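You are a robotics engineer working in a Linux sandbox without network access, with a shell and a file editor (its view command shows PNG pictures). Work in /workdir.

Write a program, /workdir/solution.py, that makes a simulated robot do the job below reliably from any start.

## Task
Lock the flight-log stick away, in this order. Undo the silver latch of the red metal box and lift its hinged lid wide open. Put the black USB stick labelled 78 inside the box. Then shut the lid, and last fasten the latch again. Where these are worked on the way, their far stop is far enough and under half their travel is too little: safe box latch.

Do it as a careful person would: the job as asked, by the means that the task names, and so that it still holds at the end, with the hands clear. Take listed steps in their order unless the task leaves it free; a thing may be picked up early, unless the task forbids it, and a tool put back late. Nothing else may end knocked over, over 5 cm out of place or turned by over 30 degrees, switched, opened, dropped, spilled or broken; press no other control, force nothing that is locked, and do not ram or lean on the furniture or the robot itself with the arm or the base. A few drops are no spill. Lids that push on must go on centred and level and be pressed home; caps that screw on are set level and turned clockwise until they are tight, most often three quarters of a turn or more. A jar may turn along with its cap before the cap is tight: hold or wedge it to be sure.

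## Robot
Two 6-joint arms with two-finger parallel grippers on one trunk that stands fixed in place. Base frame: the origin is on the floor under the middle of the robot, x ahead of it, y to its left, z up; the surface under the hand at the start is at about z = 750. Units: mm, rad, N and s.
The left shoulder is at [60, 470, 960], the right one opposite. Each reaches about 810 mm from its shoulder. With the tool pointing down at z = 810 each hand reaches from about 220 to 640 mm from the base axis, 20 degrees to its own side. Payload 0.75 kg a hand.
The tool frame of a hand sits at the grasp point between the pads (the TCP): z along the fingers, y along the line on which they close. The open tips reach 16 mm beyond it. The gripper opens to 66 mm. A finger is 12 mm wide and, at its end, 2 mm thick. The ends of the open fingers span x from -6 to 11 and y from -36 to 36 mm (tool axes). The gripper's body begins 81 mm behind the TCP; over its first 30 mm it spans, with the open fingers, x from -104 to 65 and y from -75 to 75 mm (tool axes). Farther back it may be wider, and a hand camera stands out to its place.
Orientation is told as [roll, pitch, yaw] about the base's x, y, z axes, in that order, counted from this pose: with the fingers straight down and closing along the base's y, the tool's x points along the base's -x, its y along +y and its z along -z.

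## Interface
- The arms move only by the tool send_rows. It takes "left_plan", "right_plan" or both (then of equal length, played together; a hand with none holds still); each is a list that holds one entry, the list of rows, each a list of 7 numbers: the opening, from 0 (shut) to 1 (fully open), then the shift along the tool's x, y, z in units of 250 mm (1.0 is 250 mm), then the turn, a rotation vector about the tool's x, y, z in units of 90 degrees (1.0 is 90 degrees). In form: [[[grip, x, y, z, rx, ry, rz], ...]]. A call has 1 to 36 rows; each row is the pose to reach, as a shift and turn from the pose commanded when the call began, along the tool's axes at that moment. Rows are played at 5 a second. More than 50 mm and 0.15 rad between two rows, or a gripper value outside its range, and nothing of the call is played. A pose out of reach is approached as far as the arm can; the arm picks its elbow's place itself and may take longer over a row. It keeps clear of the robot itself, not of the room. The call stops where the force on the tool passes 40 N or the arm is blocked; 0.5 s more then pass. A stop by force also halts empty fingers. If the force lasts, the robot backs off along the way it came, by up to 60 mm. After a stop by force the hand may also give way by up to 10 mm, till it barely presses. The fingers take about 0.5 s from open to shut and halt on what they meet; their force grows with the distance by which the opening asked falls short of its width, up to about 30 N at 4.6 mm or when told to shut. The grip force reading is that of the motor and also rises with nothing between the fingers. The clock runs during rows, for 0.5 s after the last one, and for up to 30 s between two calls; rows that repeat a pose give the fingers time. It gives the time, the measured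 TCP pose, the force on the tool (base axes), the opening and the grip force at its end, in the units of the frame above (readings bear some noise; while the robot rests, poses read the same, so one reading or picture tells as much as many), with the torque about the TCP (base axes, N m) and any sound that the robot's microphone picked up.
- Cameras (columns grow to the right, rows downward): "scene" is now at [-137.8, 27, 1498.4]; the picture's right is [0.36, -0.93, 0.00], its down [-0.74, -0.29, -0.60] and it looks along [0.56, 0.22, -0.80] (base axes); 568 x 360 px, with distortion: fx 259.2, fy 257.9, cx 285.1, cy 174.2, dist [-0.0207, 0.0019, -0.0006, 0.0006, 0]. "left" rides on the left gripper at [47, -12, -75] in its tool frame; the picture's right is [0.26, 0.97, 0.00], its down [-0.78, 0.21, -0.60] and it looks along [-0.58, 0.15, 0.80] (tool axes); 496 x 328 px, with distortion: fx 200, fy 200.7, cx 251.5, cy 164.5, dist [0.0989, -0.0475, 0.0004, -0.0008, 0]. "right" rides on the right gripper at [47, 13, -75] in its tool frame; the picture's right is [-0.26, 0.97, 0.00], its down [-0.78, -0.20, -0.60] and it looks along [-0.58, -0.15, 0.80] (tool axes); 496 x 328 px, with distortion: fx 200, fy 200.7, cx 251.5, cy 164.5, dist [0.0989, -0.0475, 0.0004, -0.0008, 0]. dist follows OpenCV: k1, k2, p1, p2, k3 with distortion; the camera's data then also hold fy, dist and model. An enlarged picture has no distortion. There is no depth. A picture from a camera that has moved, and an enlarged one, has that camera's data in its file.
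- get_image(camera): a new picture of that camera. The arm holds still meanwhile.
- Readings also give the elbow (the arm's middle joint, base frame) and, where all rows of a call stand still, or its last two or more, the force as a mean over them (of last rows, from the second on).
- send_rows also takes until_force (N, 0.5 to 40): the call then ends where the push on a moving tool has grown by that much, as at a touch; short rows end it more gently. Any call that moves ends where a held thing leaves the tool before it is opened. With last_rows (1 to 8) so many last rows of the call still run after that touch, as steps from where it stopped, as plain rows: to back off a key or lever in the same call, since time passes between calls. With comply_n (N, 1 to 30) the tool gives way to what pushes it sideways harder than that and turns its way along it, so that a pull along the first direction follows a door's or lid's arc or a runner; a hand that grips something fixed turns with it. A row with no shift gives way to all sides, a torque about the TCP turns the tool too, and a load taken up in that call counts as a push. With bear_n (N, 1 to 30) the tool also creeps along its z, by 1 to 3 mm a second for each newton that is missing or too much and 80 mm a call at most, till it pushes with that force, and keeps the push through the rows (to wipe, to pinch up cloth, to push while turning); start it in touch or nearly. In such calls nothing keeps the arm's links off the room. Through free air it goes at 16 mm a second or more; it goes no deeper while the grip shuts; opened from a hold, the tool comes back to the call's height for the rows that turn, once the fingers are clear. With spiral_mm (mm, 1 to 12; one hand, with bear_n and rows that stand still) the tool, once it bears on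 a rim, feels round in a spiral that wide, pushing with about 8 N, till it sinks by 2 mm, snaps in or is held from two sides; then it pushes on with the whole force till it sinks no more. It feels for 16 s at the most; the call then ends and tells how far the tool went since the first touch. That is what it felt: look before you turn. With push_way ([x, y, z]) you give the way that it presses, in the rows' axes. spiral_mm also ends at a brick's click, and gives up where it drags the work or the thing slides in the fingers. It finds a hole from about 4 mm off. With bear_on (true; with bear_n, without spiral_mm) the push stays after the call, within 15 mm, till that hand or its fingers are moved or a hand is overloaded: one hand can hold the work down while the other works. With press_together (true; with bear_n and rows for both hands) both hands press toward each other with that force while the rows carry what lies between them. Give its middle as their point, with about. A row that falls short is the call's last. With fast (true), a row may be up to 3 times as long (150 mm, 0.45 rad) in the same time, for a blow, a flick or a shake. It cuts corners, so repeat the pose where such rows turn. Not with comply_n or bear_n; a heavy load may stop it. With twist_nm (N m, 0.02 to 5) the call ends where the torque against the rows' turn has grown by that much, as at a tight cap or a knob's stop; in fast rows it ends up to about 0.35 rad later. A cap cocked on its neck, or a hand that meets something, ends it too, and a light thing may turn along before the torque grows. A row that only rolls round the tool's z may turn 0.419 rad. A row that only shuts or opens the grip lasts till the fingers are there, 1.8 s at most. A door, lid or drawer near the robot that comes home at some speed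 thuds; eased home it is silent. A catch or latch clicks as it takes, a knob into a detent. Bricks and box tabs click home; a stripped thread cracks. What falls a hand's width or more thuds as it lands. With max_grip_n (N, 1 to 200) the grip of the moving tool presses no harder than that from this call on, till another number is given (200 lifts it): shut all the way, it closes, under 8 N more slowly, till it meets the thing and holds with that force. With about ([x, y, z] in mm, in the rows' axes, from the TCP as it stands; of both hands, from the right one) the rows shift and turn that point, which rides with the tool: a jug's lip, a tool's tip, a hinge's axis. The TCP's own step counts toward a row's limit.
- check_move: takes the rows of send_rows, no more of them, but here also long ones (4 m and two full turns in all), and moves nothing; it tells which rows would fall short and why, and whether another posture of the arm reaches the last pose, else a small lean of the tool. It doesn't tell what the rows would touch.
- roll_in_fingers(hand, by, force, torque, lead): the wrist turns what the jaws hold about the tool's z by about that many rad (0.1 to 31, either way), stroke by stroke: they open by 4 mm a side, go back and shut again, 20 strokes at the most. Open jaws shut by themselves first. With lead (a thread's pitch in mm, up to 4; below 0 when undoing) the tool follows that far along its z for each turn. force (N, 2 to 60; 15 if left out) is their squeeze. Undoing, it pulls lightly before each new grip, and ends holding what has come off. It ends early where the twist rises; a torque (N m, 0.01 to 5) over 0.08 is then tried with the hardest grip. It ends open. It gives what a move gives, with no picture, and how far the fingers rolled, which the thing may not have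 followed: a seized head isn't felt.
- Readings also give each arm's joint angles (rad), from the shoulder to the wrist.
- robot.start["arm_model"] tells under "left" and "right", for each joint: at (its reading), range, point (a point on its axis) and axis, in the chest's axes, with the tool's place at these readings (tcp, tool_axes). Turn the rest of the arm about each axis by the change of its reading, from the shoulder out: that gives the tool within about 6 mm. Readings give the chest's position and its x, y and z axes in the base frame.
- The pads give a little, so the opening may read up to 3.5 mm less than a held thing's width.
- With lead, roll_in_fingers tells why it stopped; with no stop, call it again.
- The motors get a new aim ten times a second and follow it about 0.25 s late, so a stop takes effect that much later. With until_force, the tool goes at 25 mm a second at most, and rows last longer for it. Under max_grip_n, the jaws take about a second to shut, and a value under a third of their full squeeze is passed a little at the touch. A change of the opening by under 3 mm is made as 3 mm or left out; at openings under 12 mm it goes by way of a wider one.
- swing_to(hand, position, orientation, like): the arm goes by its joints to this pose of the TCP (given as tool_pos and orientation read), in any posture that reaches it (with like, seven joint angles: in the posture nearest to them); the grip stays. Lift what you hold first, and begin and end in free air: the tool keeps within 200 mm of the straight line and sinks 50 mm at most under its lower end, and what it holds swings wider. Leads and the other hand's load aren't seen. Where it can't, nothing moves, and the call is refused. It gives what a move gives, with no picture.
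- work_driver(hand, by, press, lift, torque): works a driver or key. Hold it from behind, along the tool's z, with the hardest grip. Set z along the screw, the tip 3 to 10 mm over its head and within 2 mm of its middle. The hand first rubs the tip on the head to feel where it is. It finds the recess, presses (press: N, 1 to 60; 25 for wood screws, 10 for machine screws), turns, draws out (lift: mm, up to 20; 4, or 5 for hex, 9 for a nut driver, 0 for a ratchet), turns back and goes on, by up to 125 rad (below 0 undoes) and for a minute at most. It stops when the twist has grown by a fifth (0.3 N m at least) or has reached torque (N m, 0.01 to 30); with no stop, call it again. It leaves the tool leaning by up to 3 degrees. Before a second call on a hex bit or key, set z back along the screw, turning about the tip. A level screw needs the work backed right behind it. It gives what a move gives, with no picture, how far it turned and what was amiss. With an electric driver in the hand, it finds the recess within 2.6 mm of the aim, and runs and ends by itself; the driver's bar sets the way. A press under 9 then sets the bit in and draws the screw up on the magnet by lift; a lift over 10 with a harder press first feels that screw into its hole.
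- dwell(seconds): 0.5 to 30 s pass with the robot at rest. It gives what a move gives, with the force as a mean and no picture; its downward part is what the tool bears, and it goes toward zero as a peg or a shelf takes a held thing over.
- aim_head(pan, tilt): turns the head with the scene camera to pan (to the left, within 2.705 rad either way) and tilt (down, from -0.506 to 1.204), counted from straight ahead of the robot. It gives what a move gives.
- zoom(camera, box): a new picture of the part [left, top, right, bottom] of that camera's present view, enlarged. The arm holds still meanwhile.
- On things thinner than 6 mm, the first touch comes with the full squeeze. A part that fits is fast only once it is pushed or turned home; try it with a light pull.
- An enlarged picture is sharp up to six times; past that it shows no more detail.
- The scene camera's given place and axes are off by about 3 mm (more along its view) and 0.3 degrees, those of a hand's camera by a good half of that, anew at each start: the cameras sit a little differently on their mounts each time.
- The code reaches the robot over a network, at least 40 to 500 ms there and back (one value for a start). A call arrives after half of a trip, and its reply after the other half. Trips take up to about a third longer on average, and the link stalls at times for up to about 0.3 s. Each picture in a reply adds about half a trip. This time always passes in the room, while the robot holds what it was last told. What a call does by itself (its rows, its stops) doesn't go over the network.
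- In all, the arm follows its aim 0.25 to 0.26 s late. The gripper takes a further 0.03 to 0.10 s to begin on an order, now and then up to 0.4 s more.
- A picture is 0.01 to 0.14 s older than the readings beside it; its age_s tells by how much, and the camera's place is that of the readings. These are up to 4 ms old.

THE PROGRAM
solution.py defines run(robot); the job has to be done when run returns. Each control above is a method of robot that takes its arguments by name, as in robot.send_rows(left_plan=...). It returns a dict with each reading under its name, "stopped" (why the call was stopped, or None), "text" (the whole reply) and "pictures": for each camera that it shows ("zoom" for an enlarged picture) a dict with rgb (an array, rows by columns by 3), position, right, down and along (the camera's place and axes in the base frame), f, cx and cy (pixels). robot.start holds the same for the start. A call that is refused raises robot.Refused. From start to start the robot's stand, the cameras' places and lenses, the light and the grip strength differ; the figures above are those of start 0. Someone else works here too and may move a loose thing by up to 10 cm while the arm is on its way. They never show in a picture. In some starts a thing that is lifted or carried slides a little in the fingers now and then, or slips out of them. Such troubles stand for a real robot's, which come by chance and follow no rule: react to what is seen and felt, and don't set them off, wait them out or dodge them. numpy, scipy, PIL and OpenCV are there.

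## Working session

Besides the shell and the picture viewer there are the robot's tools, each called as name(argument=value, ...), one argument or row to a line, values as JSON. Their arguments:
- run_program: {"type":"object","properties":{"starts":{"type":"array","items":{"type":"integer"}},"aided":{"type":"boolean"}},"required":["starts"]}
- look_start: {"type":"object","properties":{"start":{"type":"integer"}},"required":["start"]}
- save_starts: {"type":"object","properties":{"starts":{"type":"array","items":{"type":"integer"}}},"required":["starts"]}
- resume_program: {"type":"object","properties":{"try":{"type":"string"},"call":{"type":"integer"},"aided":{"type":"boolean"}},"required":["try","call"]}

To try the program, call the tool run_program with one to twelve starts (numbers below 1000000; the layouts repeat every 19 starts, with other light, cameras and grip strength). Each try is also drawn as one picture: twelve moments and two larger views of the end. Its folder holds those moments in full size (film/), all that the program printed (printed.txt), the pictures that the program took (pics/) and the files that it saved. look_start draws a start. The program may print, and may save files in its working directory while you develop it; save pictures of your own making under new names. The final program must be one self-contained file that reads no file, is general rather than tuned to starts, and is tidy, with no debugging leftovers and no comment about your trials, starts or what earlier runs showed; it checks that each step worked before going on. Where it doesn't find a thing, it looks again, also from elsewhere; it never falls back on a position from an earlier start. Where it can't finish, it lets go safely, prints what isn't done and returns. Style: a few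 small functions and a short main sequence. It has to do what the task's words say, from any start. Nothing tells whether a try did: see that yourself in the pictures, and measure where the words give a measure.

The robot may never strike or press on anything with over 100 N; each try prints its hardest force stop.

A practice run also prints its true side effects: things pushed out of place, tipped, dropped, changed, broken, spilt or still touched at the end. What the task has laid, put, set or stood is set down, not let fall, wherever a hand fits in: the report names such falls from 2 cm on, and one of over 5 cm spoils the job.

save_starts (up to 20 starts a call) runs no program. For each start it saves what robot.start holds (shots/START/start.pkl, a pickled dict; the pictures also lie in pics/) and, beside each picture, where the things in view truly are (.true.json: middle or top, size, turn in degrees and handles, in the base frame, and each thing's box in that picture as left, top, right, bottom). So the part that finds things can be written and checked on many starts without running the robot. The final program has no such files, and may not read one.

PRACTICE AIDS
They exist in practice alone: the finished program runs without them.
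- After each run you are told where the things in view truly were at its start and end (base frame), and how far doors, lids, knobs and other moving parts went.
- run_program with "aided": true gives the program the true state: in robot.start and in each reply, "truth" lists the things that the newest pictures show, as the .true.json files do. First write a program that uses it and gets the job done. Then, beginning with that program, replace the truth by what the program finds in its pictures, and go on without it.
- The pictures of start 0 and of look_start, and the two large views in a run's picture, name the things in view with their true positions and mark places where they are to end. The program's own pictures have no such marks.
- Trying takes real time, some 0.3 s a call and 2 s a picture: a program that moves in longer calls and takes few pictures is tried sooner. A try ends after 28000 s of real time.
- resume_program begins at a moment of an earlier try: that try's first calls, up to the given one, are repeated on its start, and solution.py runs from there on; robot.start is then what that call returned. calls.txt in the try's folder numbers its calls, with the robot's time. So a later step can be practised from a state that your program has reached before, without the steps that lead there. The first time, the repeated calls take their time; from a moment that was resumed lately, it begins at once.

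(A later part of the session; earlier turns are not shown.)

```bash
cd /workdir; cat dev/main.py
```

```text
"""Lock the flight-log stick away: unlatch and open the red box, put the stick in, shut and latch the box.

Poses are 4 x 4 matrices in the base frame; lengths are in mm and angles in degrees.
"""
import contextlib
import itertools

import cv2
import numpy as np
from numpy.linalg import inv, norm
from scipy.ndimage import map_coordinates
from scipy.optimize import least_squares
from scipy.spatial.transform import Rotation

TABLE = 750.0

# The box in its own frame: origin in the middle of the rim, x towards the hinge, z up.
BODY = np.array([[-85, -140, -100], [85, 140, 0]])
LID = np.array([[-87, -142, 0], [87, 142, 3]])
HINGE, LID_OPEN, HANDLE = (88, 0, 0), 100, (-79, 12, 33)
LATCH, LATCH_OPEN = (-98, -90, 5), -90

# The stick in its own frame: origin in the middle of the top of its body, x towards the plug, z up.
STICK_THICKNESS = 9
LABEL = np.array([[2, -7, 0], [22, -7, 0], [22, 7, 0], [2, 7, 0]])

JOINT_LAG = np.array([0.003, 0.014, 0, 0.008, 0, 0.004, 0])  # rad by which friction holds each joint back
RIGHT_SHOULDER = np.array([60, -470, 960])
OPEN = 66  # widest opening of the fingers


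class Failed(Exception):
    """A step of the job could not be done."""


# ---------------------------------------------------------------- poses

def shift(x=0, y=0, z=0):
    pose = np.eye(4)
    pose[:3, 3] = x, y, z
    return pose


def turn(x=0, y=0, z=0, about=(0, 0, 0)):
    pose = np.eye(4)
    pose[:3, :3] = Rotation.from_rotvec(np.radians([x, y, z])).as_matrix()
    return shift(*about) @ pose @ shift(*np.negative(about))


def apply(pose, points):
    return np.asarray(points, float) @ pose[:3, :3].T + pose[:3, 3]


def place(pose):
    return pose[:3, 3]


def angles(pose):
    return np.degrees(Rotation.from_matrix(pose[:3, :3]).as_rotvec())


def bearing(pose):
    return np.degrees(np.arctan2(pose[1, 0], pose[0, 0]))


def gap(a, b):
    """Shift and turn that lead from pose a to pose b."""
    return np.r_[place(b) - place(a), angles(b @ inv(a))]


def nudge(pose, by):
    """The shift and turn `by`, taken about the origin of `pose`, as a motion of the base frame."""
    return shift(*by[:3]) @ turn(*by[3:], about=place(pose))


DOWN = turn(y=180)
REST = {'left': shift(250, 420, 1120) @ DOWN, 'right': shift(280, -450, 1120) @ DOWN}


# ---------------------------------------------------------------- seeing

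class Picture:
    def __init__(self, reply, motion=np.eye(4)):
        data, = reply['pictures'].values()
        self.rgb, self.focal = data['rgb'], data['f']
        self.lens = (np.array([[data['f'], 0, data['cx']], [0, data.get('fy', data['f']), data['cy']], [0, 0, 1.]]),
                     np.array(data.get('dist', np.zeros(5)), float))
        axes = Rotation.from_matrix(np.c_[data['right'], data['down'], data['along']])
        self.pose = motion @ shift(*data['position']) @ turn(*np.degrees(axes.as_rotvec()))

    def rays(self, pixels):
        """Unit directions in the camera's axes."""
        flat = cv2.undistortPoints(np.reshape(pixels, (-1, 1, 2)).astype(float), *self.lens)[:, 0]
        rays = np.c_[flat, np.ones(len(flat))]
        return rays / norm(rays, axis=1, keepdims=True)

    def pixels(self, points):
        points = apply(inv(self.pose), np.reshape(points, (-1, 3)))
        pixels = cv2.projectPoints(points, np.zeros(3), np.zeros(3), *self.lens)[0][:, 0]
        pixels[norm(points[:, :2], axis=1) > 1.5 * points[:, 2]] = -9
        return pixels

    def colours(self, points):
        pixels = self.pixels(points).astype(np.float32).reshape(*points.shape[:2], 2)
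        return cv2.remap(self.rgb, pixels, None, cv2.INTER_LINEAR).astype(np.float32)

    def plan(self, frame, width, height, scale):
        """View from straight above of the xy plane of `frame`, with `scale` pixels to the mm."""
        x, y = np.meshgrid(*[(np.arange(size * scale) + 0.5) / scale - size / 2 for size in (width, height)])
        return self.colours(apply(frame, np.dstack([x, -y, 0 * x])))


def on_level(camera, rays, height):
    """Where rays of a camera meet the level plane at that height."""
    rays = rays @ camera[:3, :3].T
    return place(camera) + rays * (height - camera[2, 3]) / rays[:, 2:]


def enlarged(robot, camera, overview, point, times):
    size = np.array(overview.rgb.shape[1::-1])
    half = size / times / 2
    middle = np.clip(overview.pixels(point)[0], half, size - half)
    return robot.zoom(camera=camera, box=[int(v) for v in (*(middle - half), *(middle + half))])


def is_red(rgb):
    r, g, b = cv2.split(np.log(rgb + 4))
    return np.uint8(r - g - 0.7 * (g - b) > 0.27)


def red_outline(picture):
    """Rays to the edge of the large red patches, found to a fraction of a pixel."""
    rgb = picture.rgb.astype(np.float32)
    red = cv2.morphologyEx(is_red(cv2.GaussianBlur(rgb, (0, 0), 1)), cv2.MORPH_OPEN, np.ones((3, 3)))
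    red = cv2.morphologyEx(red, cv2.MORPH_CLOSE, np.ones((9, 9)))
    patches = cv2.findContours(red, cv2.RETR_EXTERNAL, cv2.CHAIN_APPROX_NONE)[0]
    least = max(400, 0.15 * max(map(cv2.contourArea, patches), default=0))
    patches = [p[:, 0].astype(float) for p in patches if cv2.contourArea(p) >= least]
    if not patches:
        return None
    edge = np.vstack(patches)[::2]
    across = np.vstack([np.roll(p, -3, 0) - np.roll(p, 3, 0) for p in patches])[::2, ::-1] * (-1, 1)
    across /= norm(across, axis=1, keepdims=True) + 1e-9
    probes = edge[:, None] + np.linspace(-3.5, 3.5, 15)[:, None] * across[:, None]
    colour = np.dstack([map_coordinates(c, probes.T[::-1], order=1, cval=np.nan).T for c in cv2.split(rgb)])
    inner, outer = colour[:, :2].mean(1, keepdims=True), colour[:, -2:].mean(1, keepdims=True)
    share = ((colour - outer) * (inner - outer)).sum(2) / (((inner - outer) ** 2).sum(2) + 1e-9)
    edge += across * (share.clip(-0.2, 1.2).mean(1, keepdims=True) - 0.5) * 7.5
    edge = edge[outer[:, 0, 0] > 0.5 * inner[:, 0, 0]]  # where the dark robot hides the box there is no true edge
    return picture.rays(edge) if len(edge) > 40 else None


CORNERS = np.array(list(itertools.product((0, 1), repeat=3)))
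EDGES = np.array([(i, j) for i, j in itertools.combinations(range(8), 2) if abs(CORNERS[i] - CORNERS[j]).sum() == 1])


def outside(rays, pose, block):
    """The angle in rad by which each ray passes outside a block."""
    corners = apply(pose, block[CORNERS, [0, 1, 2]])
    sides = np.cross(corners[EDGES[:, 0]], corners[EDGES[:, 1]])
    sides = np.vstack([sides, -sides]) / np.tile(norm(sides, axis=1), 2)[:, None]
    sides = sides[(sides @ corners.T).max(1) < 1e-6]
    return (rays @ sides.T).max(1, initial=-1)


def fit_outline(picture, model, spread):
    """Find the changes for which model(changes) = (camera, box, lid angle) explains the red outline.

    Returns them with the share of the outline that they explain.
    """
    rays, changes = red_outline(picture), np.zeros(len(spread))
    if rays is None:
        return changes, 0

    def miss(changes):
        camera, box, lid = model(changes)
        body = inv(camera) @ box
        return picture.focal * np.minimum(outside(rays, body, BODY), outside(rays, body @ turn(y=lid, about=HINGE), LID))

    def cost(changes, pixels):
        misses = miss(changes)
        weight = np.where(misses > 0, 2, -1)
        return np.r_[weight * np.sqrt(np.log1p((misses / weight / pixels) ** 2)), 2 * changes / spread]

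    for pixels in (20, 8, 3, 1):
        changes = least_squares(cost, changes, x_scale=spread, max_nfev=15, args=(pixels,)).x
    return changes, np.mean(1 / (1 + miss(changes) ** 2))


def find_box(robot):
    """The box's pose and the angle of its lid, from the scene camera."""
    for pan in (0.1, 0.5, -0.4):
        robot.aim_head(pan=pan, tilt=0.9)
        overview = Picture(robot.get_image(camera='scene'))
        rays = red_outline(overview)
        if rays is None:
            continue
        outline = on_level(overview.pose, rays, TABLE + 100)
        front = np.percentile(outline[:, 0], 5)
        box = shift(front + 135, np.median(outline[outline[:, 0] < front + 250, 1]), TABLE + 100)
        picture = Picture(enlarged(robot, 'scene', overview, apply(box, (0, 0, 30)), 2.2))
        lid = LID_OPEN
        for _ in range(2):
            changes, share = fit_outline(picture, lambda c: (picture.pose, box @ shift(*c[:2]) @ turn(z=c[2]), lid),
                                         np.array([50, 50, 20]))
            box = box @ shift(*changes[:2]) @ turn(z=changes[2])
            raised_lid = picture.plan(box @ turn(y=LID_OPEN, about=HINGE) @ shift(-15), 120, 260, 0.2)
            lid = LID_OPEN if is_red(raised_lid).mean() > 0.15 else 0
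        if share > 0.3:
            return box, lid
    raise Failed('the red box was not found')


def latch_angle(picture, box):
    """The turn of the latch at which its tongue looks most like bare metal."""
    tongue = np.array([(x, y, 4) for x in range(17, 28) for y in range(-7, 8)])
    turns = np.arange(LATCH_OPEN - 10, 11, 2)
    colours = picture.colours(np.array([apply(box @ shift(*LATCH) @ turn(z=a), tongue) for a in turns])) + 4
    return turns[np.log(colours[..., 0] / colours[..., 1]).mean(1).argmin()]


def labelled_face():
    """The white 78 on black at 10 pixels to the mm, and the place of its middle along the stick."""
    ring = np.array([(np.cos(a), np.sin(a)) for a in np.linspace(0, 2 * np.pi, 40)])
< truncated lines 259-399 >
...and.error + changes
        else:
            return box, lid, latch_angle(hand.picture(apply(box, LATCH)), box)
    raise Failed('the hand could not make out the box')


def set_latch(hand, goal):
    for tries_left in range(3, -1, -1):
        box, lid, angle = face_box(hand)
        if abs(angle - goal) <= 12:
            return
        if not tries_left:
            raise Failed('the latch could not be turned')
        knob = box @ shift(*LATCH) @ turn(z=angle) @ shift(z=25) @ DOWN
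        hand.opening = 26
        if hand.move(shift(z=22) @ knob, within=1.5) and hand.move(knob, within=1.5, step=10):
            if 1.5 < hand.fingers(0) < 9:
                sweep = goal - angle + 6 * np.sign(goal - angle)
                hand.move(turn(z=sweep, about=place(hand.pose())) @ hand.pose())
            hand.fingers(20)
        hand.move(shift(z=60) @ hand.pose())


def handle_grasp(box, lid):
    """The tool on the lid's handle, leaning towards its shoulder and away from the lid's edge."""
    bar = apply(turn(y=lid, about=HINGE), HANDLE)
    return box @ shift(*bar) @ turn(y=lid / 10) @ turn(x=-25) @ turn(z=-90) @ DOWN @ shift(z=-4)


def set_lid(hand, goal):
    box, lid = find_box(hand.robot)
    for _ in range(4):
        grasp = handle_grasp(box, lid)
        hand.opening = 26
        hand.move(shift(z=max(0, grasp[2, 3] + 70 - hand.pose()[2, 3])) @ hand.pose())
        hand.move(shift(z=70) @ grasp)
        if hand.move(shift(z=30) @ grasp, within=3) and hand.move(grasp, within=3, step=12):
            holding = 1.5 < hand.fingers(0) < 9
            play = shift(*gap(grasp, hand.pose())[:3])
            end = goal if goal else -2.5  # in shutting, the lid is pressed lightly home
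            eased = np.interp(range(1, 53), (0, 4, 26, 52), (0, 0.08, 0.87, 1))
            for part in np.array_split(lid + (end - lid) * eased, 4):
                holding = holding and hand.play([play @ handle_grasp(box, a) for a in part]) and hand.width() > 1.5
            hand.fingers(20)
        hand.move(shift(z=75) @ hand.pose(), within=8)
        hand.move(shift(*apply(box, LATCH)[:2], max(hand.pose()[2, 3], box[2, 3] + 150)) @ DOWN)
        hand.rest()
        if find_box(hand.robot)[1] == goal:
            return
        box, lid, _ = face_box(hand)
    raise Failed('the lid could not be moved')


# ---------------------------------------------------------------- the stick

# Blocks, each given by two corners, that hold the hand (tool axes) and what stands in its way.
FINGERS = [((-6 - d / 3, -35 - d / 2.8, 16 - d), (6 + d / 3, 35 + d / 2.8, 16 - d)) for d in range(0, 73, 12)]
HAND = FINGERS + [((-22, -76, -102), (22, 76, -81)), ((-108, -22, -135), (0, 22, -97)),  # rails, housing
                  ((20, 3, -95), (53, 26, -72)), ((53, 3, -88), (65, 26, -82)),  # camera
                  ((-35, -35, -240), (35, 35, -135))]  # wrist
ROBOT_BASE = ((-500, -700, 790), (181, 700, 818))
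DRONE = shift(270, -270, -100) @ turn(z=-45)
SURROUNDINGS = [  # frames as seen from the box, with their blocks
    (shift(), [((-87, -142, -100), (87, 142, 0)), ((-110, -120, -20), (-85, -80, 23)),  # box, latch
               ((83, -142, 0), (120, 142, 175)), ((40, -236, -45), (290, -195, 5))]),  # lid, arm of the drone
    (shift(318, -448, -57) @ turn(y=17), [((-8, -71, -40), (8, 71, 40)), ((-10, -190, -40), (8, 44, 130))]),  # screens
    (DRONE, [((0, 0, 50), (74, 90, 95)), ((27, -15, 58), (42, 0, 72)),  # computer, plug
             ((25, -10, 95), (74, 90, 190)), ((33, -42, 122), (70, 0, 160)),  # body, transmitter
             ((-230, -164, 50), (-163, -97, 135)), ((-204, -138, 135), (-189, -123, 161))]),  # motor, shaft
    (DRONE @ shift(52, -49, 134) @ turn(x=35), [((-15, -7, -5), (7, 7, 205)), ((-43, -28, 205), (13, 28, 262))])]  # aerial
HANDOVER = shift(282, -178, TABLE + 70) @ turn(z=127)  # the stick's pose where both hands reach it


def tool_at(tips, yaw, lean):
    """The tool with its fingertips at that place; a positive lean raises the side with the camera."""
    return shift(*tips) @ turn(z=yaw) @ turn(y=lean) @ DOWN @ shift(z=-16)


def surface(block):
    """Points all over the faces of a block."""
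    low, high = np.array(block)
    points = np.array(list(itertools.product(*map(np.linspace, low, high, np.ceil((high - low) / 14).astype(int) + 1))))
    return points[((points == low) | (points == high)).any(1)]


def clearance(points, block):
    """The least distance from a block, below zero inside it, of each row of points."""
    beyond = np.maximum(block[0] - points, points - block[1]).T.copy()
    return (norm(beyond.clip(0), axis=0) + beyond.max(0).clip(None, 0)).min(0)


def gate(grasp, desk):
    """The pose in the open, low on the robot's side of the desk, from which the right hand comes in."""
    return shift(*apply(desk, (-20, -470, 50)) - place(grasp)) @ grasp


def looks(start, grasp):
    """The poses on the way from `start` to a grasp at which the hand's camera checks the aim."""
    last = grasp @ shift(z=-38)
    way = place(start) - place(last)
    return [shift(*way / norm(way) * back) @ last for back in (70, 35, 0)]


def short_of(grasp):
    """The pose from which the fingers slide level into a grasp."""
    return shift(*-22 * grasp[:2, 2] / norm(grasp[:2, 2]), 5) @ grasp


def grasps(stick):
    """Grasps of either end of the stick, each with a cost.

    Off centre, one finger passes close by a corner and swings the stick in as it shuts.
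    """
    for end, skew, lean in itertools.product((1, -1), range(-48, 49, 6), (42, 38, 26)):
        yaw = (bearing(stick) + skew + 90 * end + 270) % 360 - 180
        cost = 0.3 * abs(lean - 38)
        if abs(skew) < 40:
            tips = apply(stick, (end * (0.2 * abs(skew) - 13), 0, 4 - STICK_THICKNESS))
            yield tool_at(tips, yaw, lean), cost + 0.1 * abs(skew)
        if skew:
            side = np.sign(skew)
            corner = apply(stick, (-30 * end, 10 * end * side, 4 - STICK_THICKNESS))
            tips = corner + apply(turn(z=yaw), (-12, side * (OPEN / 2 - 5), 0))
            yield tool_at(tips, yaw, lean), cost + 5 + 0.15 * abs(skew - 20 * side)


def best_grasp(stick, desk, tried):
    """The grasp that leaves the right hand most room, other than those that were tried."""
    def merit(candidate):
        grasp, cost = candidate
        wrist, yaw = apply(grasp, (0, 0, -200)) - RIGHT_SHOULDER, bearing(grasp @ DOWN)
        if not np.degrees(np.arctan2(wrist[1], wrist[0])) - 170 < yaw < 100:
            return -np.inf  # beyond the range of the last joint
        stops = [grasp, short_of(grasp), looks(gate(grasp, desk), grasp)[-1], gate(grasp, desk)]
        way_back = [a + (b - a) * k for a, b in zip(stops, stops[1:]) for k in np.arange(0, 1, 12 / norm(b - a))[:12]]
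        points = np.array([apply(pose, hand) for pose in way_back])
        room = np.min([clearance(apply(inv(frame), points), block) for frame, block in obstacles], axis=0)
        cost += 8 * max(np.flatnonzero(room < 0), default=0) + 2 * max(0, 6 - room.min())
        cost += 0.3 * max(0, norm(wrist) - 555) + 8 * sum(norm(gap(grasp, old)) < 10 for old in tried)
        return min(16, room.min()) - cost

    obstacles = [(shift(), ROBOT_BASE), *((desk @ frame, block) for frame, blocks in SURROUNDINGS for block in blocks)]
    hand = np.vstack([surface(block) for block in HAND])
    return max(grasps(stick), key=merit)[0]


def true_up(hand, stick, sightings):
    """Correct the hand's error so that all its sightings of the label agree with the stick's pose."""
    label = apply(stick, LABEL)

    def cost(error):
        terms = [(error - hand.error) / np.repeat([12, 4], 3)]
        for age, (tool, camera, rays) in enumerate(reversed(sightings)):
            miss = (on_level(nudge(tool, error) @ camera, rays, stick[2, 3]) - label)[:, :2]
            terms += [miss.mean(0) / (0.5 + 0.5 * age), (miss - miss.mean(0)).ravel() / (0.3 + 0.2 * age)]
        return np.concatenate(terms)

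    hand.error = least_squares(cost, hand.error).x


def close_in(hand, way, stick, face):
    """Follow the way look by look. Returns how often the stick was seen, or None if it has moved or the way is barred."""
    hand.opening, sightings = OPEN, []
    for pose in way:
        if not hand.move(pose, within=3):
            return None
        picture, reading = hand.picture(place(stick)), shift(*hand.read('tool_pos'))
        rays = find_face(picture, stick, 110, face)
        if rays is not None:
            if norm(gap(stick, stick_pose(picture.pose, rays, stick[2, 3]))) > (16 if sightings else 33):
                return None
            sightings.append((reading, inv(nudge(reading, hand.error)) @ picture.pose, rays))
            true_up(hand, stick, sightings)
    return len(sightings)


def fetch(right, stick, face, desk, tried):
    """Grip the stick where it lies. True if the hand has it."""
    grasp = best_grasp(stick, desk, tried)
    start = gate(grasp, desk)
    right.opening = OPEN
    right.move(start)
    seen = close_in(right, looks(start, grasp), stick, face)
    stays_put = any(norm(gap(grasp, old)[:3]) < 30 for old in tried)
    if (seen or seen == 0 and stays_put) and right.move(short_of(grasp), within=2, step=10):
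        right.move(grasp, step=6)
        if norm(gap(right.pose(), grasp)[:2]) < 13:
            right.bear_down(2)
            right.fingers(0, force=14)
        if not right.has_stick():
            right.fingers(OPEN)
        right.move(short_of(right.pose()), step=8)
        if right.has_stick():
            return True
    tried.append(grasp)
    if norm(gap(right.pose(), grasp)[:3]) < 35:
        right.move(looks(start, grasp)[-1])
    right.move(start)
    return False


def carry(hand, way):
    """Take the stick through the poses. False if something was in the way or the stick was lost."""
    return all(hand.has_stick() and hand.move(pose, within=4, step=20) for pose in way) and hand.has_stick()


def let_go(hand):
    """Lay down the stick if the hand has it, then open the fingers and draw back."""
    for _ in range(3):
        if hand.has_stick():
            hand.move(shift(z=min(0, TABLE + 25 - hand.pose()[2, 3])) @ hand.pose(), step=10)
            hand.bear_down(2)
    hand.fingers(36)
    hand.move(shift(z=8) @ hand.pose() @ shift(z=-35), step=15)


def hand_over(right, left, stick, face):
    """Pass the stick, which the right hand has just gripped, to the left. True if the left has it."""
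    yaw, lean = bearing(HANDOVER) - 180, np.degrees(np.arccos(-right.pose()[2, 2]))
    give, take = tool_at(apply(HANDOVER, (-13, 0, -5)), yaw, lean), tool_at(apply(HANDOVER, (18, 0, -12)), yaw, -34)
    plug_ahead = right.pose()[:3, 2] @ stick[:3, 0] > 0
    lifted, clear, error_at_box = right.pose() @ shift(z=-30), take @ shift(z=-110), left.error
    if carry(right, [lifted, shift(60, -90, -10) @ give, give]):
        close_in(left, looks(clear, take), HANDOVER @ turn(z=0 if plug_ahead else 180), labelled_face)
        if right.has_stick() and left.move(take, within=2, step=10):
            left.fingers(0, force=14)
        if left.has_stick():
            right.fingers(40)
            right.move(right.pose() @ shift(z=-50))
        else:
            left.opening = OPEN
            left.move(clear)
    left.error = error_at_box
    if right.has_stick():
        let_go(right)
    right.move(shift(30, -90, 50) @ right.pose())
    return left.has_stick()


def put_in(left, box):
    """Lay the stick on the middle of the box's floor."""
    floor = tool_at(apply(box, (-6, 0, -94)), bearing(box) - 90, 0)
    above = shift(z=145) @ floor
    if carry(left, [shift(-15, 30, 70) @ left.pose(), shift(-45, -160) @ above, above, shift(z=40) @ floor]):
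        left.move(floor, step=5)
        left.opening = 36
    let_go(left)


def find_stick(left, right, desk, last):
    """The stick's pose and upper face, looked for from where it was last outwards, by one camera after the other."""
    spots = [shift(x, y, TABLE + 2 + STICK_THICKNESS) for x in (560, 230) for y in (-130, 170, -430, 470)]
    if last is not None:
        spots = [shift(*place(last)[:2], spots[0][2, 3]), *sorted(spots, key=lambda spot: norm(gap(spot, last)[:3]))]
    for hand, stand in ((None, None), (right, tool_at((270, -150, TABLE + 150), 0, 30)),
                        (left, tool_at(apply(desk, (-90, -70, 130)), 0, 0)),
                        (right, tool_at(apply(desk, (110, -370, 20)), -115, 38))):
        left.rest()
        right.rest()
        if hand:
            hand.opening = OPEN
            hand.move(shift(-100, 0, 20) @ stand)
            hand.move(stand)
        overview = None if hand else Picture(left.robot.get_image(camera='scene'))
        for spot in spots:
            if hand and norm(gap(stand, spot)[:3]) > 330:
                continue
            picture = hand.picture(place(spot)) if hand else Picture(enlarged(left.robot, 'scene', overview, place(spot), 4.5))
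            for face in (labelled_face, blank_face)[:1 if last is None else 2]:
                rays = find_face(picture, spot, 260, face)
                if rays is not None:
                    return stick_pose(picture.pose, rays, spot[2, 3]), face
        if hand:
            hand.move(shift(-100, 0, 20) @ stand)
    raise Failed('the stick was not found')


def stow_stick(left, right, desk):
    """The right hand fetches the stick and passes it to the left, which can reach the floor of the box."""
    stick, tried = None, []
    for _ in range(14):
        stick, face = find_stick(left, right, desk, stick)
        box, _ = find_box(left.robot)
        if (abs(apply(inv(box), place(stick))[:2]) < BODY[1, :2]).all():
            return
        left.rest()
        if fetch(right, stick, face, desk, tried):
            passed, stick = hand_over(right, left, stick, face), HANDOVER
            if passed:
                put_in(left, box)
                stick = box
    raise Failed('the stick could not be put into the box')


def withdraw(hand):
    """Let go of whatever the hand holds and take it out of the way."""
    with contextlib.suppress(hand.robot.Refused):
        if hand.opening == 0:
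            let_go(hand)
        hand.rest()


def run(robot):
    left, right = Hand(robot, 'left'), Hand(robot, 'right')
    steps = [('undo the latch', lambda: set_latch(left, LATCH_OPEN)),
             ('open the lid', lambda: set_lid(left, LID_OPEN)),
             ('put the stick in the box', lambda: stow_stick(left, right, desk)),
             ('shut the lid', lambda: set_lid(left, 0)),
             ('fasten the latch', lambda: set_latch(left, 0))]
    try:
        right.rest()
        desk = shift(*place(find_box(robot)[0]))
        while steps:
            steps[0][1]()
            del steps[0]
    except (Failed, robot.Refused) as trouble:
        print(f'Stopped: {trouble}. Not done: {", ".join(name for name, _ in steps)}.')
    withdraw(left)
    withdraw(right)
```

```bash
cd /workdir; cat dev/dbg.py; cat dev/s4.py; ls runs | tail -30; cat dev/dr.py; cat dev/ev.py; cat dev/t4.py
```

```text
# ======== development logging (not part of the solution)
import pickle as _pk, builtins as _b, time as _t
np.set_printoptions(suppress=True,linewidth=220,precision=1)
_lf=open('log.txt','w'); _S={'n':0,'log':[],'truth':{},'t':0}
def _p(*a): _b.print('%3d'%_S['n'],*a,file=_lf,flush=True)
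class _Logged:
    def __init__(s,robot): s._r=robot; s.start=robot.start; s.Refused=robot.Refused; _S['log'].append(('start',{},robot.start))
    def __getattr__(s,n):
        f=getattr(s._r,n)
        def g(**kw):
            r=f(**kw); _S['n']+=1; _S['log'].append((n,kw,r))
            for t in r.get('truth',[]):
                if t['name'] in ('usb stick','battery safe box','safe box latch','safe box lid') and 'centre' in t:
                    v=round(t['now']) if 'now' in t else (t['centre'],t['yaw'],t['tilt'])
                    if _S['truth'].get(t['name'])!=v: _S['truth'][t['name']]=v; _p('      TRUE',t['name'],v)
            return r
        return g
def _wrap(name,show):
    f=globals()[name]
    def g(*a,**k):
        t=_t.process_time(); r=f(*a,**k); _p('   ',name,*show(r,*a,**k),'(%.1fs)'%(_t.process_time()-t)); return r
    globals()[name]=g
def _P(T): return None if T is None else np.r_[place(T),bearing(T)]
_play=Hand.play
def _play2(s,path,**k):
    r=_play(s,path,**k); P=s.pose(); e=gap(path[-1],P)
    extra=[l for l in s.reply['text'].split('\n') if l.startswith('heard')]
    _p(s.side[0],s.reply['t'],'n%d'%len(path),place(P).round(),'e',e[:3],'%.1f'%norm(e[3:]),'F',s.read('wrist_force').round().astype(int),'w',s.width(),(s.reply['stopped'] or '')[:110],*extra); return r
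Hand.play=_play2
_wrap('find_box',lambda r,*a:(_P(r[0]),'lid %.1f'%r[1]))
_fit=fit_outline
def fit_outline(p,m,s):
    r=_fit(p,m,s)
    _p('    fit',r[0],'%.2f'%r[1])
    return r
_wrap('latch_angle',lambda r,*a:(r,))
_wrap('find_face',lambda r,p,near,reach,face:(face.__name__[:3],None if r is None else _P(stick_pose(p.pose,r,near[2,3])),))
_wrap('true_up',lambda r,h,*a:(h.error,))
_wrap('face_box',lambda r,h,*a:(h.error,))
for _n in ('fetch','close_in','hand_over','carry'): _wrap(_n,lambda r,*a:(r,))
_wrap('best_grasp',lambda r,st,*a:(apply(r,(0,0,16)),'in stick',apply(inv(st)@r,(0,0,16)),'head %.0f lean %.0f'%(bearing(r@DOWN)+180,np.degrees(np.arccos(-r[2,2])))))
_run=run
def run(robot):
    robot=_Logged(robot)
    try: (globals().get('_main') or _run)(robot)
    finally: _pk.dump(_S['log'],open('log.pkl','wb'))

def _main(robot):
    if 'arm_model' not in robot.start: robot.start['arm_model']=_pk.load(open('/workdir/shots/0/start.pkl','rb'))['arm_model']
    left,right=Hand(robot,'left'),Hand(robot,'right')
    desk=shift(*place(find_box(robot)[0])); stick,tried=None,[]
    for _ in range(5):
        stick,face=find_stick(left,right,desk,stick)
        if fetch(right,stick,face,desk,tried):
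            hand_over(right,left,stick,face); return
010_start9
011_start11
011_start13
011_start14
011_start15
011_start16
011_start17
011_start18
011_start3
011_start4
011_start5
011_start7
011_start8
012_start0
013_start0
014_start17
015_start0
016_start7
017_start7
018_start7
019_start2
020_start13
020_start17
020_start2
020_start7
021_start2
022_start7
023_start13
024_start7
025_start13
"""when did the drone move"""
import sys,pickle
for r in sys.argv[1:]:
    L=pickle.load(open('runs/%s/log.pkl'%r,'rb')); last={}; out=[]
    for i,(n,kw,rep) in enumerate(L):
        for t in rep.get('truth',[]):
            if t['name'] in ('propeller nut','heavy drone','video receiver'):
                c=t['centre'][:2]
                if t['name'] not in last or max(abs(a-b) for a,b in zip(c,last[t['name']]))>1.5: last[t['name']]=c; out.append('%d:%s %s'%(i,t['name'][:5],c))
    print(r,' '.join(out))
"""one line per stick event: who moved it, width, from->to"""
import sys,re,glob
for d in sys.argv[1:]:
    L=open(d+'/log.txt').read().split('\n'); prev=None; out=[]; lastw={'l':66,'r':66}
    for i,l in enumerate(L):
        m=re.match(r'\s*(\d+)\s+TRUE usb stick \(\[(.*?)\], (.*?), (.*?)\)',l)
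        if m:
            p=[round(float(v)) for v in m[2].split(',')]+[round(float(m[3])),int(m[4])]
            mv=next((x for x in L[i:i+5] if re.match(r'\s*%s [lr] '%m[1],x)),None)
            w=float(re.search(r' w (\S+)',mv)[1]) if mv else 99
            if prev and (w>30 or w<12) and abs(p[0]-prev[0])+abs(p[1]-prev[1])+abs(p[2]-prev[2])>8: out.append('%s:%s %s %s->%s'%(m[1],mv[4] if mv else '-','MOVED' if w>30 else 'LOST',prev,p))
            prev=p
        if 'fetch False' in l: out.append('pickF@'+l[:3].strip())
        if 'stopped' in l and 'held thing' not in l: out.append('stop@'+l[:3].strip())
        if 'thud' in l: out.append('thud@'+l[:3].strip())
    print(d.split('/')[-1],' '.join(out)[:600])
import sys,time; sys.path.insert(0,'/workdir/dev')
from main import *
D={'L0':shift(370,170,850),'L1':shift(320,220,850),'L2':shift(320,170,850)}
HP=np.vstack([surface(b) for b in HAND])
def room(g,desk,detail=False):
    stops = [gate(g, desk), looks(gate(g,desk),g)[-1], short_of(g), g]
    way = [a + (b - a) * k for a, b in zip(stops, stops[1:]) for k in np.arange(1, 0, -8 / norm(b - a))]
    R=[(round(clearance(apply(inv(desk @ frame)@p, HP), b)),k-len(way),b[0]) for k,p in enumerate(way) for frame, blocks in SURROUNDINGS+[(inv(desk),[ROBOT_BASE])] for b in blocks]
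    return min(R) if detail else min(R)[0]
def show(st,desk):
    p=best_grasp(st,desk,[]); q=apply(inv(st)@p,(0,0,16)); return '%4d/%2d (%3d,%3d):%s'%(bearing(p@DOWN)+180,round(np.degrees(np.arccos(-p[2,2]))),q[0],q[1],room(p,desk,True))
if __name__=='__main__':
    desk=D['L2']; t=time.time()
    for d,a in (((0,0),86),((39,63),87),((50,50),87),((59,23),101),((-52,70),78)): print(d,[show(shift(*(place(k)[:2]+(224,-331)+d),761)@turn(z=a),k) for k in D.values()])
    print((time.time()-t)/15)
    for x in (200,240,300)[:int(sys.argv[1])]:
        for y in (0,-100,-250): print(x,y,' | '.join(show(shift(x,y,759)@turn(z=a),desk) for a in (0,45,90,135)))
```

```bash
cd /workdir; sed -n 195,345p dev/main.py
```

```text
        rays = red_outline(overview)
        if rays is None:
            continue
        outline = on_level(overview.pose, rays, TABLE + 100)
        front = np.percentile(outline[:, 0], 5)
        box = shift(front + 135, np.median(outline[outline[:, 0] < front + 250, 1]), TABLE + 100)
        picture = Picture(enlarged(robot, 'scene', overview, apply(box, (0, 0, 30)), 2.2))
        lid = LID_OPEN
        for _ in range(2):
            changes, share = fit_outline(picture, lambda c: (picture.pose, box @ shift(*c[:2]) @ turn(z=c[2]), lid),
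                                         np.array([50, 50, 20]))
            box = box @ shift(*changes[:2]) @ turn(z=changes[2])
            raised_lid = picture.plan(box @ turn(y=LID_OPEN, about=HINGE) @ shift(-15), 120, 260, 0.2)
            lid = LID_OPEN if is_red(raised_lid).mean() > 0.15 else 0
        if share > 0.3:
            return box, lid
    raise Failed('the red box was not found')


def latch_angle(picture, box):
    """The turn of the latch at which its tongue looks most like bare metal."""
    tongue = np.array([(x, y, 4) for x in range(17, 28) for y in range(-7, 8)])
    turns = np.arange(LATCH_OPEN - 10, 11, 2)
    colours = picture.colours(np.array([apply(box @ shift(*LATCH) @ turn(z=a), tongue) for a in turns])) + 4
    return turns[np.log(colours[..., 0] / colours[..., 1]).mean(1).argmin()]


def labelled_face():
    """The white 78 on black at 10 pixels to the mm, and the place of its middle along the stick."""
    ring = np.array([(np.cos(a), np.sin(a)) for a in np.linspace(0, 2 * np.pi, 40)])
    seven = np.array([(41, 36), (109, 36), (107, 48), (88, 72), (72, 102), (63, 128), (60, 145)])
    strokes = [np.int32(s.round()) for s in (seven, ring * (29.5, 27) + (173, 59), ring * (34, 30) + (173, 115))]
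    return cv2.polylines(np.zeros((180, 250), np.float32), strokes, False, 255, 17), 12


def blank_face():
    """The same for a stick that lies label down: a dark bar on a light ground."""
    return np.pad(np.zeros((220, 600), np.float32), 80, constant_values=255), 0


def find_face(picture, near, reach, face):
    """Rays to the corners of the label's place if that face of the stick shows within reach of the pose `near`."""
    drawing, middle = face()
    coarse, fine = (cv2.resize(drawing, None, fx=f, fy=f, interpolation=cv2.INTER_AREA) for f in (0.1, 0.4))
    size, coarse = np.array(coarse.shape[::-1]), cv2.GaussianBlur(coarse, (0, 0), 0.8)
    plan = cv2.pyrDown(picture.plan(near, 2 * reach, 2 * reach, 2)[..., 0])
    grain = np.float32(np.indices(plan.shape).sum(0) % 2 * 12)  # keeps faint patterns from matching
    matches = []
    for angle in range(-180, 180, 10) if face is labelled_face else range(-90, 90, 10):
        turned = cv2.warpAffine(plan, cv2.getRotationMatrix2D((reach - 0.5, reach - 0.5), -angle, 1), plan.shape)
        _, score, _, corner = cv2.minMaxLoc(cv2.matchTemplate(turned + grain, coarse, cv2.TM_CCOEFF_NORMED))
        matches.append((score, angle, *(corner + size / 2 - reach) * (1, -1)))
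    score, angle, x, y = max(matches)
    frame = near @ turn(z=angle) @ shift(x, y)
    try:
        likeness, warp = cv2.findTransformECC(
            cv2.GaussianBlur(fine, (0, 0), 1.5), picture.plan(frame, *size + 10, 4)[..., 0],
            np.float32([[1, 0, 20], [0, 1, 20]]), cv2.MOTION_AFFINE if face is labelled_face else cv2.MOTION_EUCLIDEAN,
            (3, 60, 1e-5), None, 5)
    except cv2.error:
        return None
    if score < 0.7 or likeness < 0.8:
        return None
    corners = ((LABEL[:, :2] - (middle, 0)) * (4, -4) + 2 * size - 0.5) @ warp[:, :2].T + warp[:, 2] - 2 * size - 19.5
    return picture.rays(picture.pixels(apply(frame, np.c_[corners / (4, -4), np.zeros(4)])))


def stick_pose(camera, rays, height):
    corners = on_level(camera, rays, height)
    along = corners[1] + corners[2] - corners[0] - corners[3]
    return shift(*corners.mean(0)) @ turn(z=np.degrees(np.arctan2(along[1], along[0]))) @ shift(*-LABEL.mean(0))


# ---------------------------------------------------------------- moving

class Hand:
    """One arm. `error` is the shift and turn from where its motors read to where the tool truly is."""

    def __init__(self, robot, side):
        self.robot, self.side, Hand.reply = robot, side, robot.start
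        self.opening, self.error, self.joint_ways = OPEN, np.zeros(6), np.zeros(7)

    def read(self, name):
        return np.array(self.reply[f'{self.side}_{name}'])

    def pose(self):
        axes = Rotation.from_euler('xyz', self.read('orientation'))
        reading = shift(*self.read('tool_pos')) @ turn(*np.degrees(axes.as_rotvec())) @ DOWN
        return nudge(reading, self.error) @ reading

    def jacobian(self, joints):
        model, pose, points, axes = self.robot.start['arm_model'][self.side], np.eye(4), [], []
        for point, axis, change in zip(model['point'], np.array(model['axis']), joints - model['at']):
            points.append(apply(pose, point))
            axes.append(pose[:3, :3] @ axis)
            pose = pose @ turn(*np.degrees(axis * change), about=point)
        return np.c_[np.cross(axes, apply(pose, model['tcp']) - points), np.degrees(axes)].T

    def play(self, path, **options):
        """Pass through the poses, leading each joint by its lag. False if the robot stopped on the way."""
        start = last = self.pose()
        joints, rows = self.read('joint angles'), []
        jacobian = self.jacobian(joints)
        lead = jacobian @ (JOINT_LAG * self.joint_ways)
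        for pose in path:
            step = np.linalg.pinv(jacobian) @ gap(last, pose)
            joints, last, self.joint_ways = joints + step, pose, np.clip(self.joint_ways + step / 0.003, -1, 1)
            jacobian = self.jacobian(joints)
            change = gap(start, pose) + jacobian @ (JOINT_LAG * self.joint_ways) - lead
            tool_axes = (turn(*-self.error[3:]) @ start)[:3, :3]
            rows.append([self.opening / OPEN, *change[:3] @ tool_axes / 250, *change[3:] @ start[:3, :3] / 90])
        Hand.reply = self.robot.send_rows(**{f'{self.side}_plan': [np.array(rows).tolist()]}, **options)
        return not self.reply['stopped']

    def move(self, goal, within=None, step=25):
        """Go straight to a pose and, given a tolerance, settle there. False if something was in the way."""
        for _ in range(4):
            start = self.pose()
            way = gap(start, goal)
            count = int(max(norm(way[:3]) / step, norm(way[3:]) / 5.5)) + 1
            if not self.play([nudge(start, way * k / count) @ start for k in range(1, min(count, 36) + 1)]):
                return False
            miss = norm(gap(self.pose(), goal)[:3])
            if count <= 36 and (within is None or miss < within or miss > 20):
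                break
        return within is None or miss < within + 4

    def bear_down(self, force, path=()):
        """Feel down for what lies under the fingers, then pass through the poses while pressing on it."""
        return self.play([self.pose()] * 5 + list(path), bear_n=force, push_way=(-self.pose()[2, :3]).tolist())

    def fingers(self, opening, force=22):
        """Open or shut the fingers and return the width that they come to."""
        self.opening = opening
        self.play([self.pose()] * 3, max_grip_n=force)
        return self.width()

    def width(self):
        return float(self.read('gripper_width'))

    def has_stick(self):
        return self.opening == 0 and 7.5 < self.width() < 26

    def picture(self, point=None):
        """What the hand's camera sees, enlarged about a point if one is given."""
        motion = nudge(shift(*self.read('tool_pos')), self.error)
        picture = Picture(self.robot.get_image(camera=self.side), motion)
        return picture if point is None else Picture(enlarged(self.robot, self.side, picture, point, 2), motion)

    def rest(self):
        if self.pose()[2, 3] < TABLE + 170:
```

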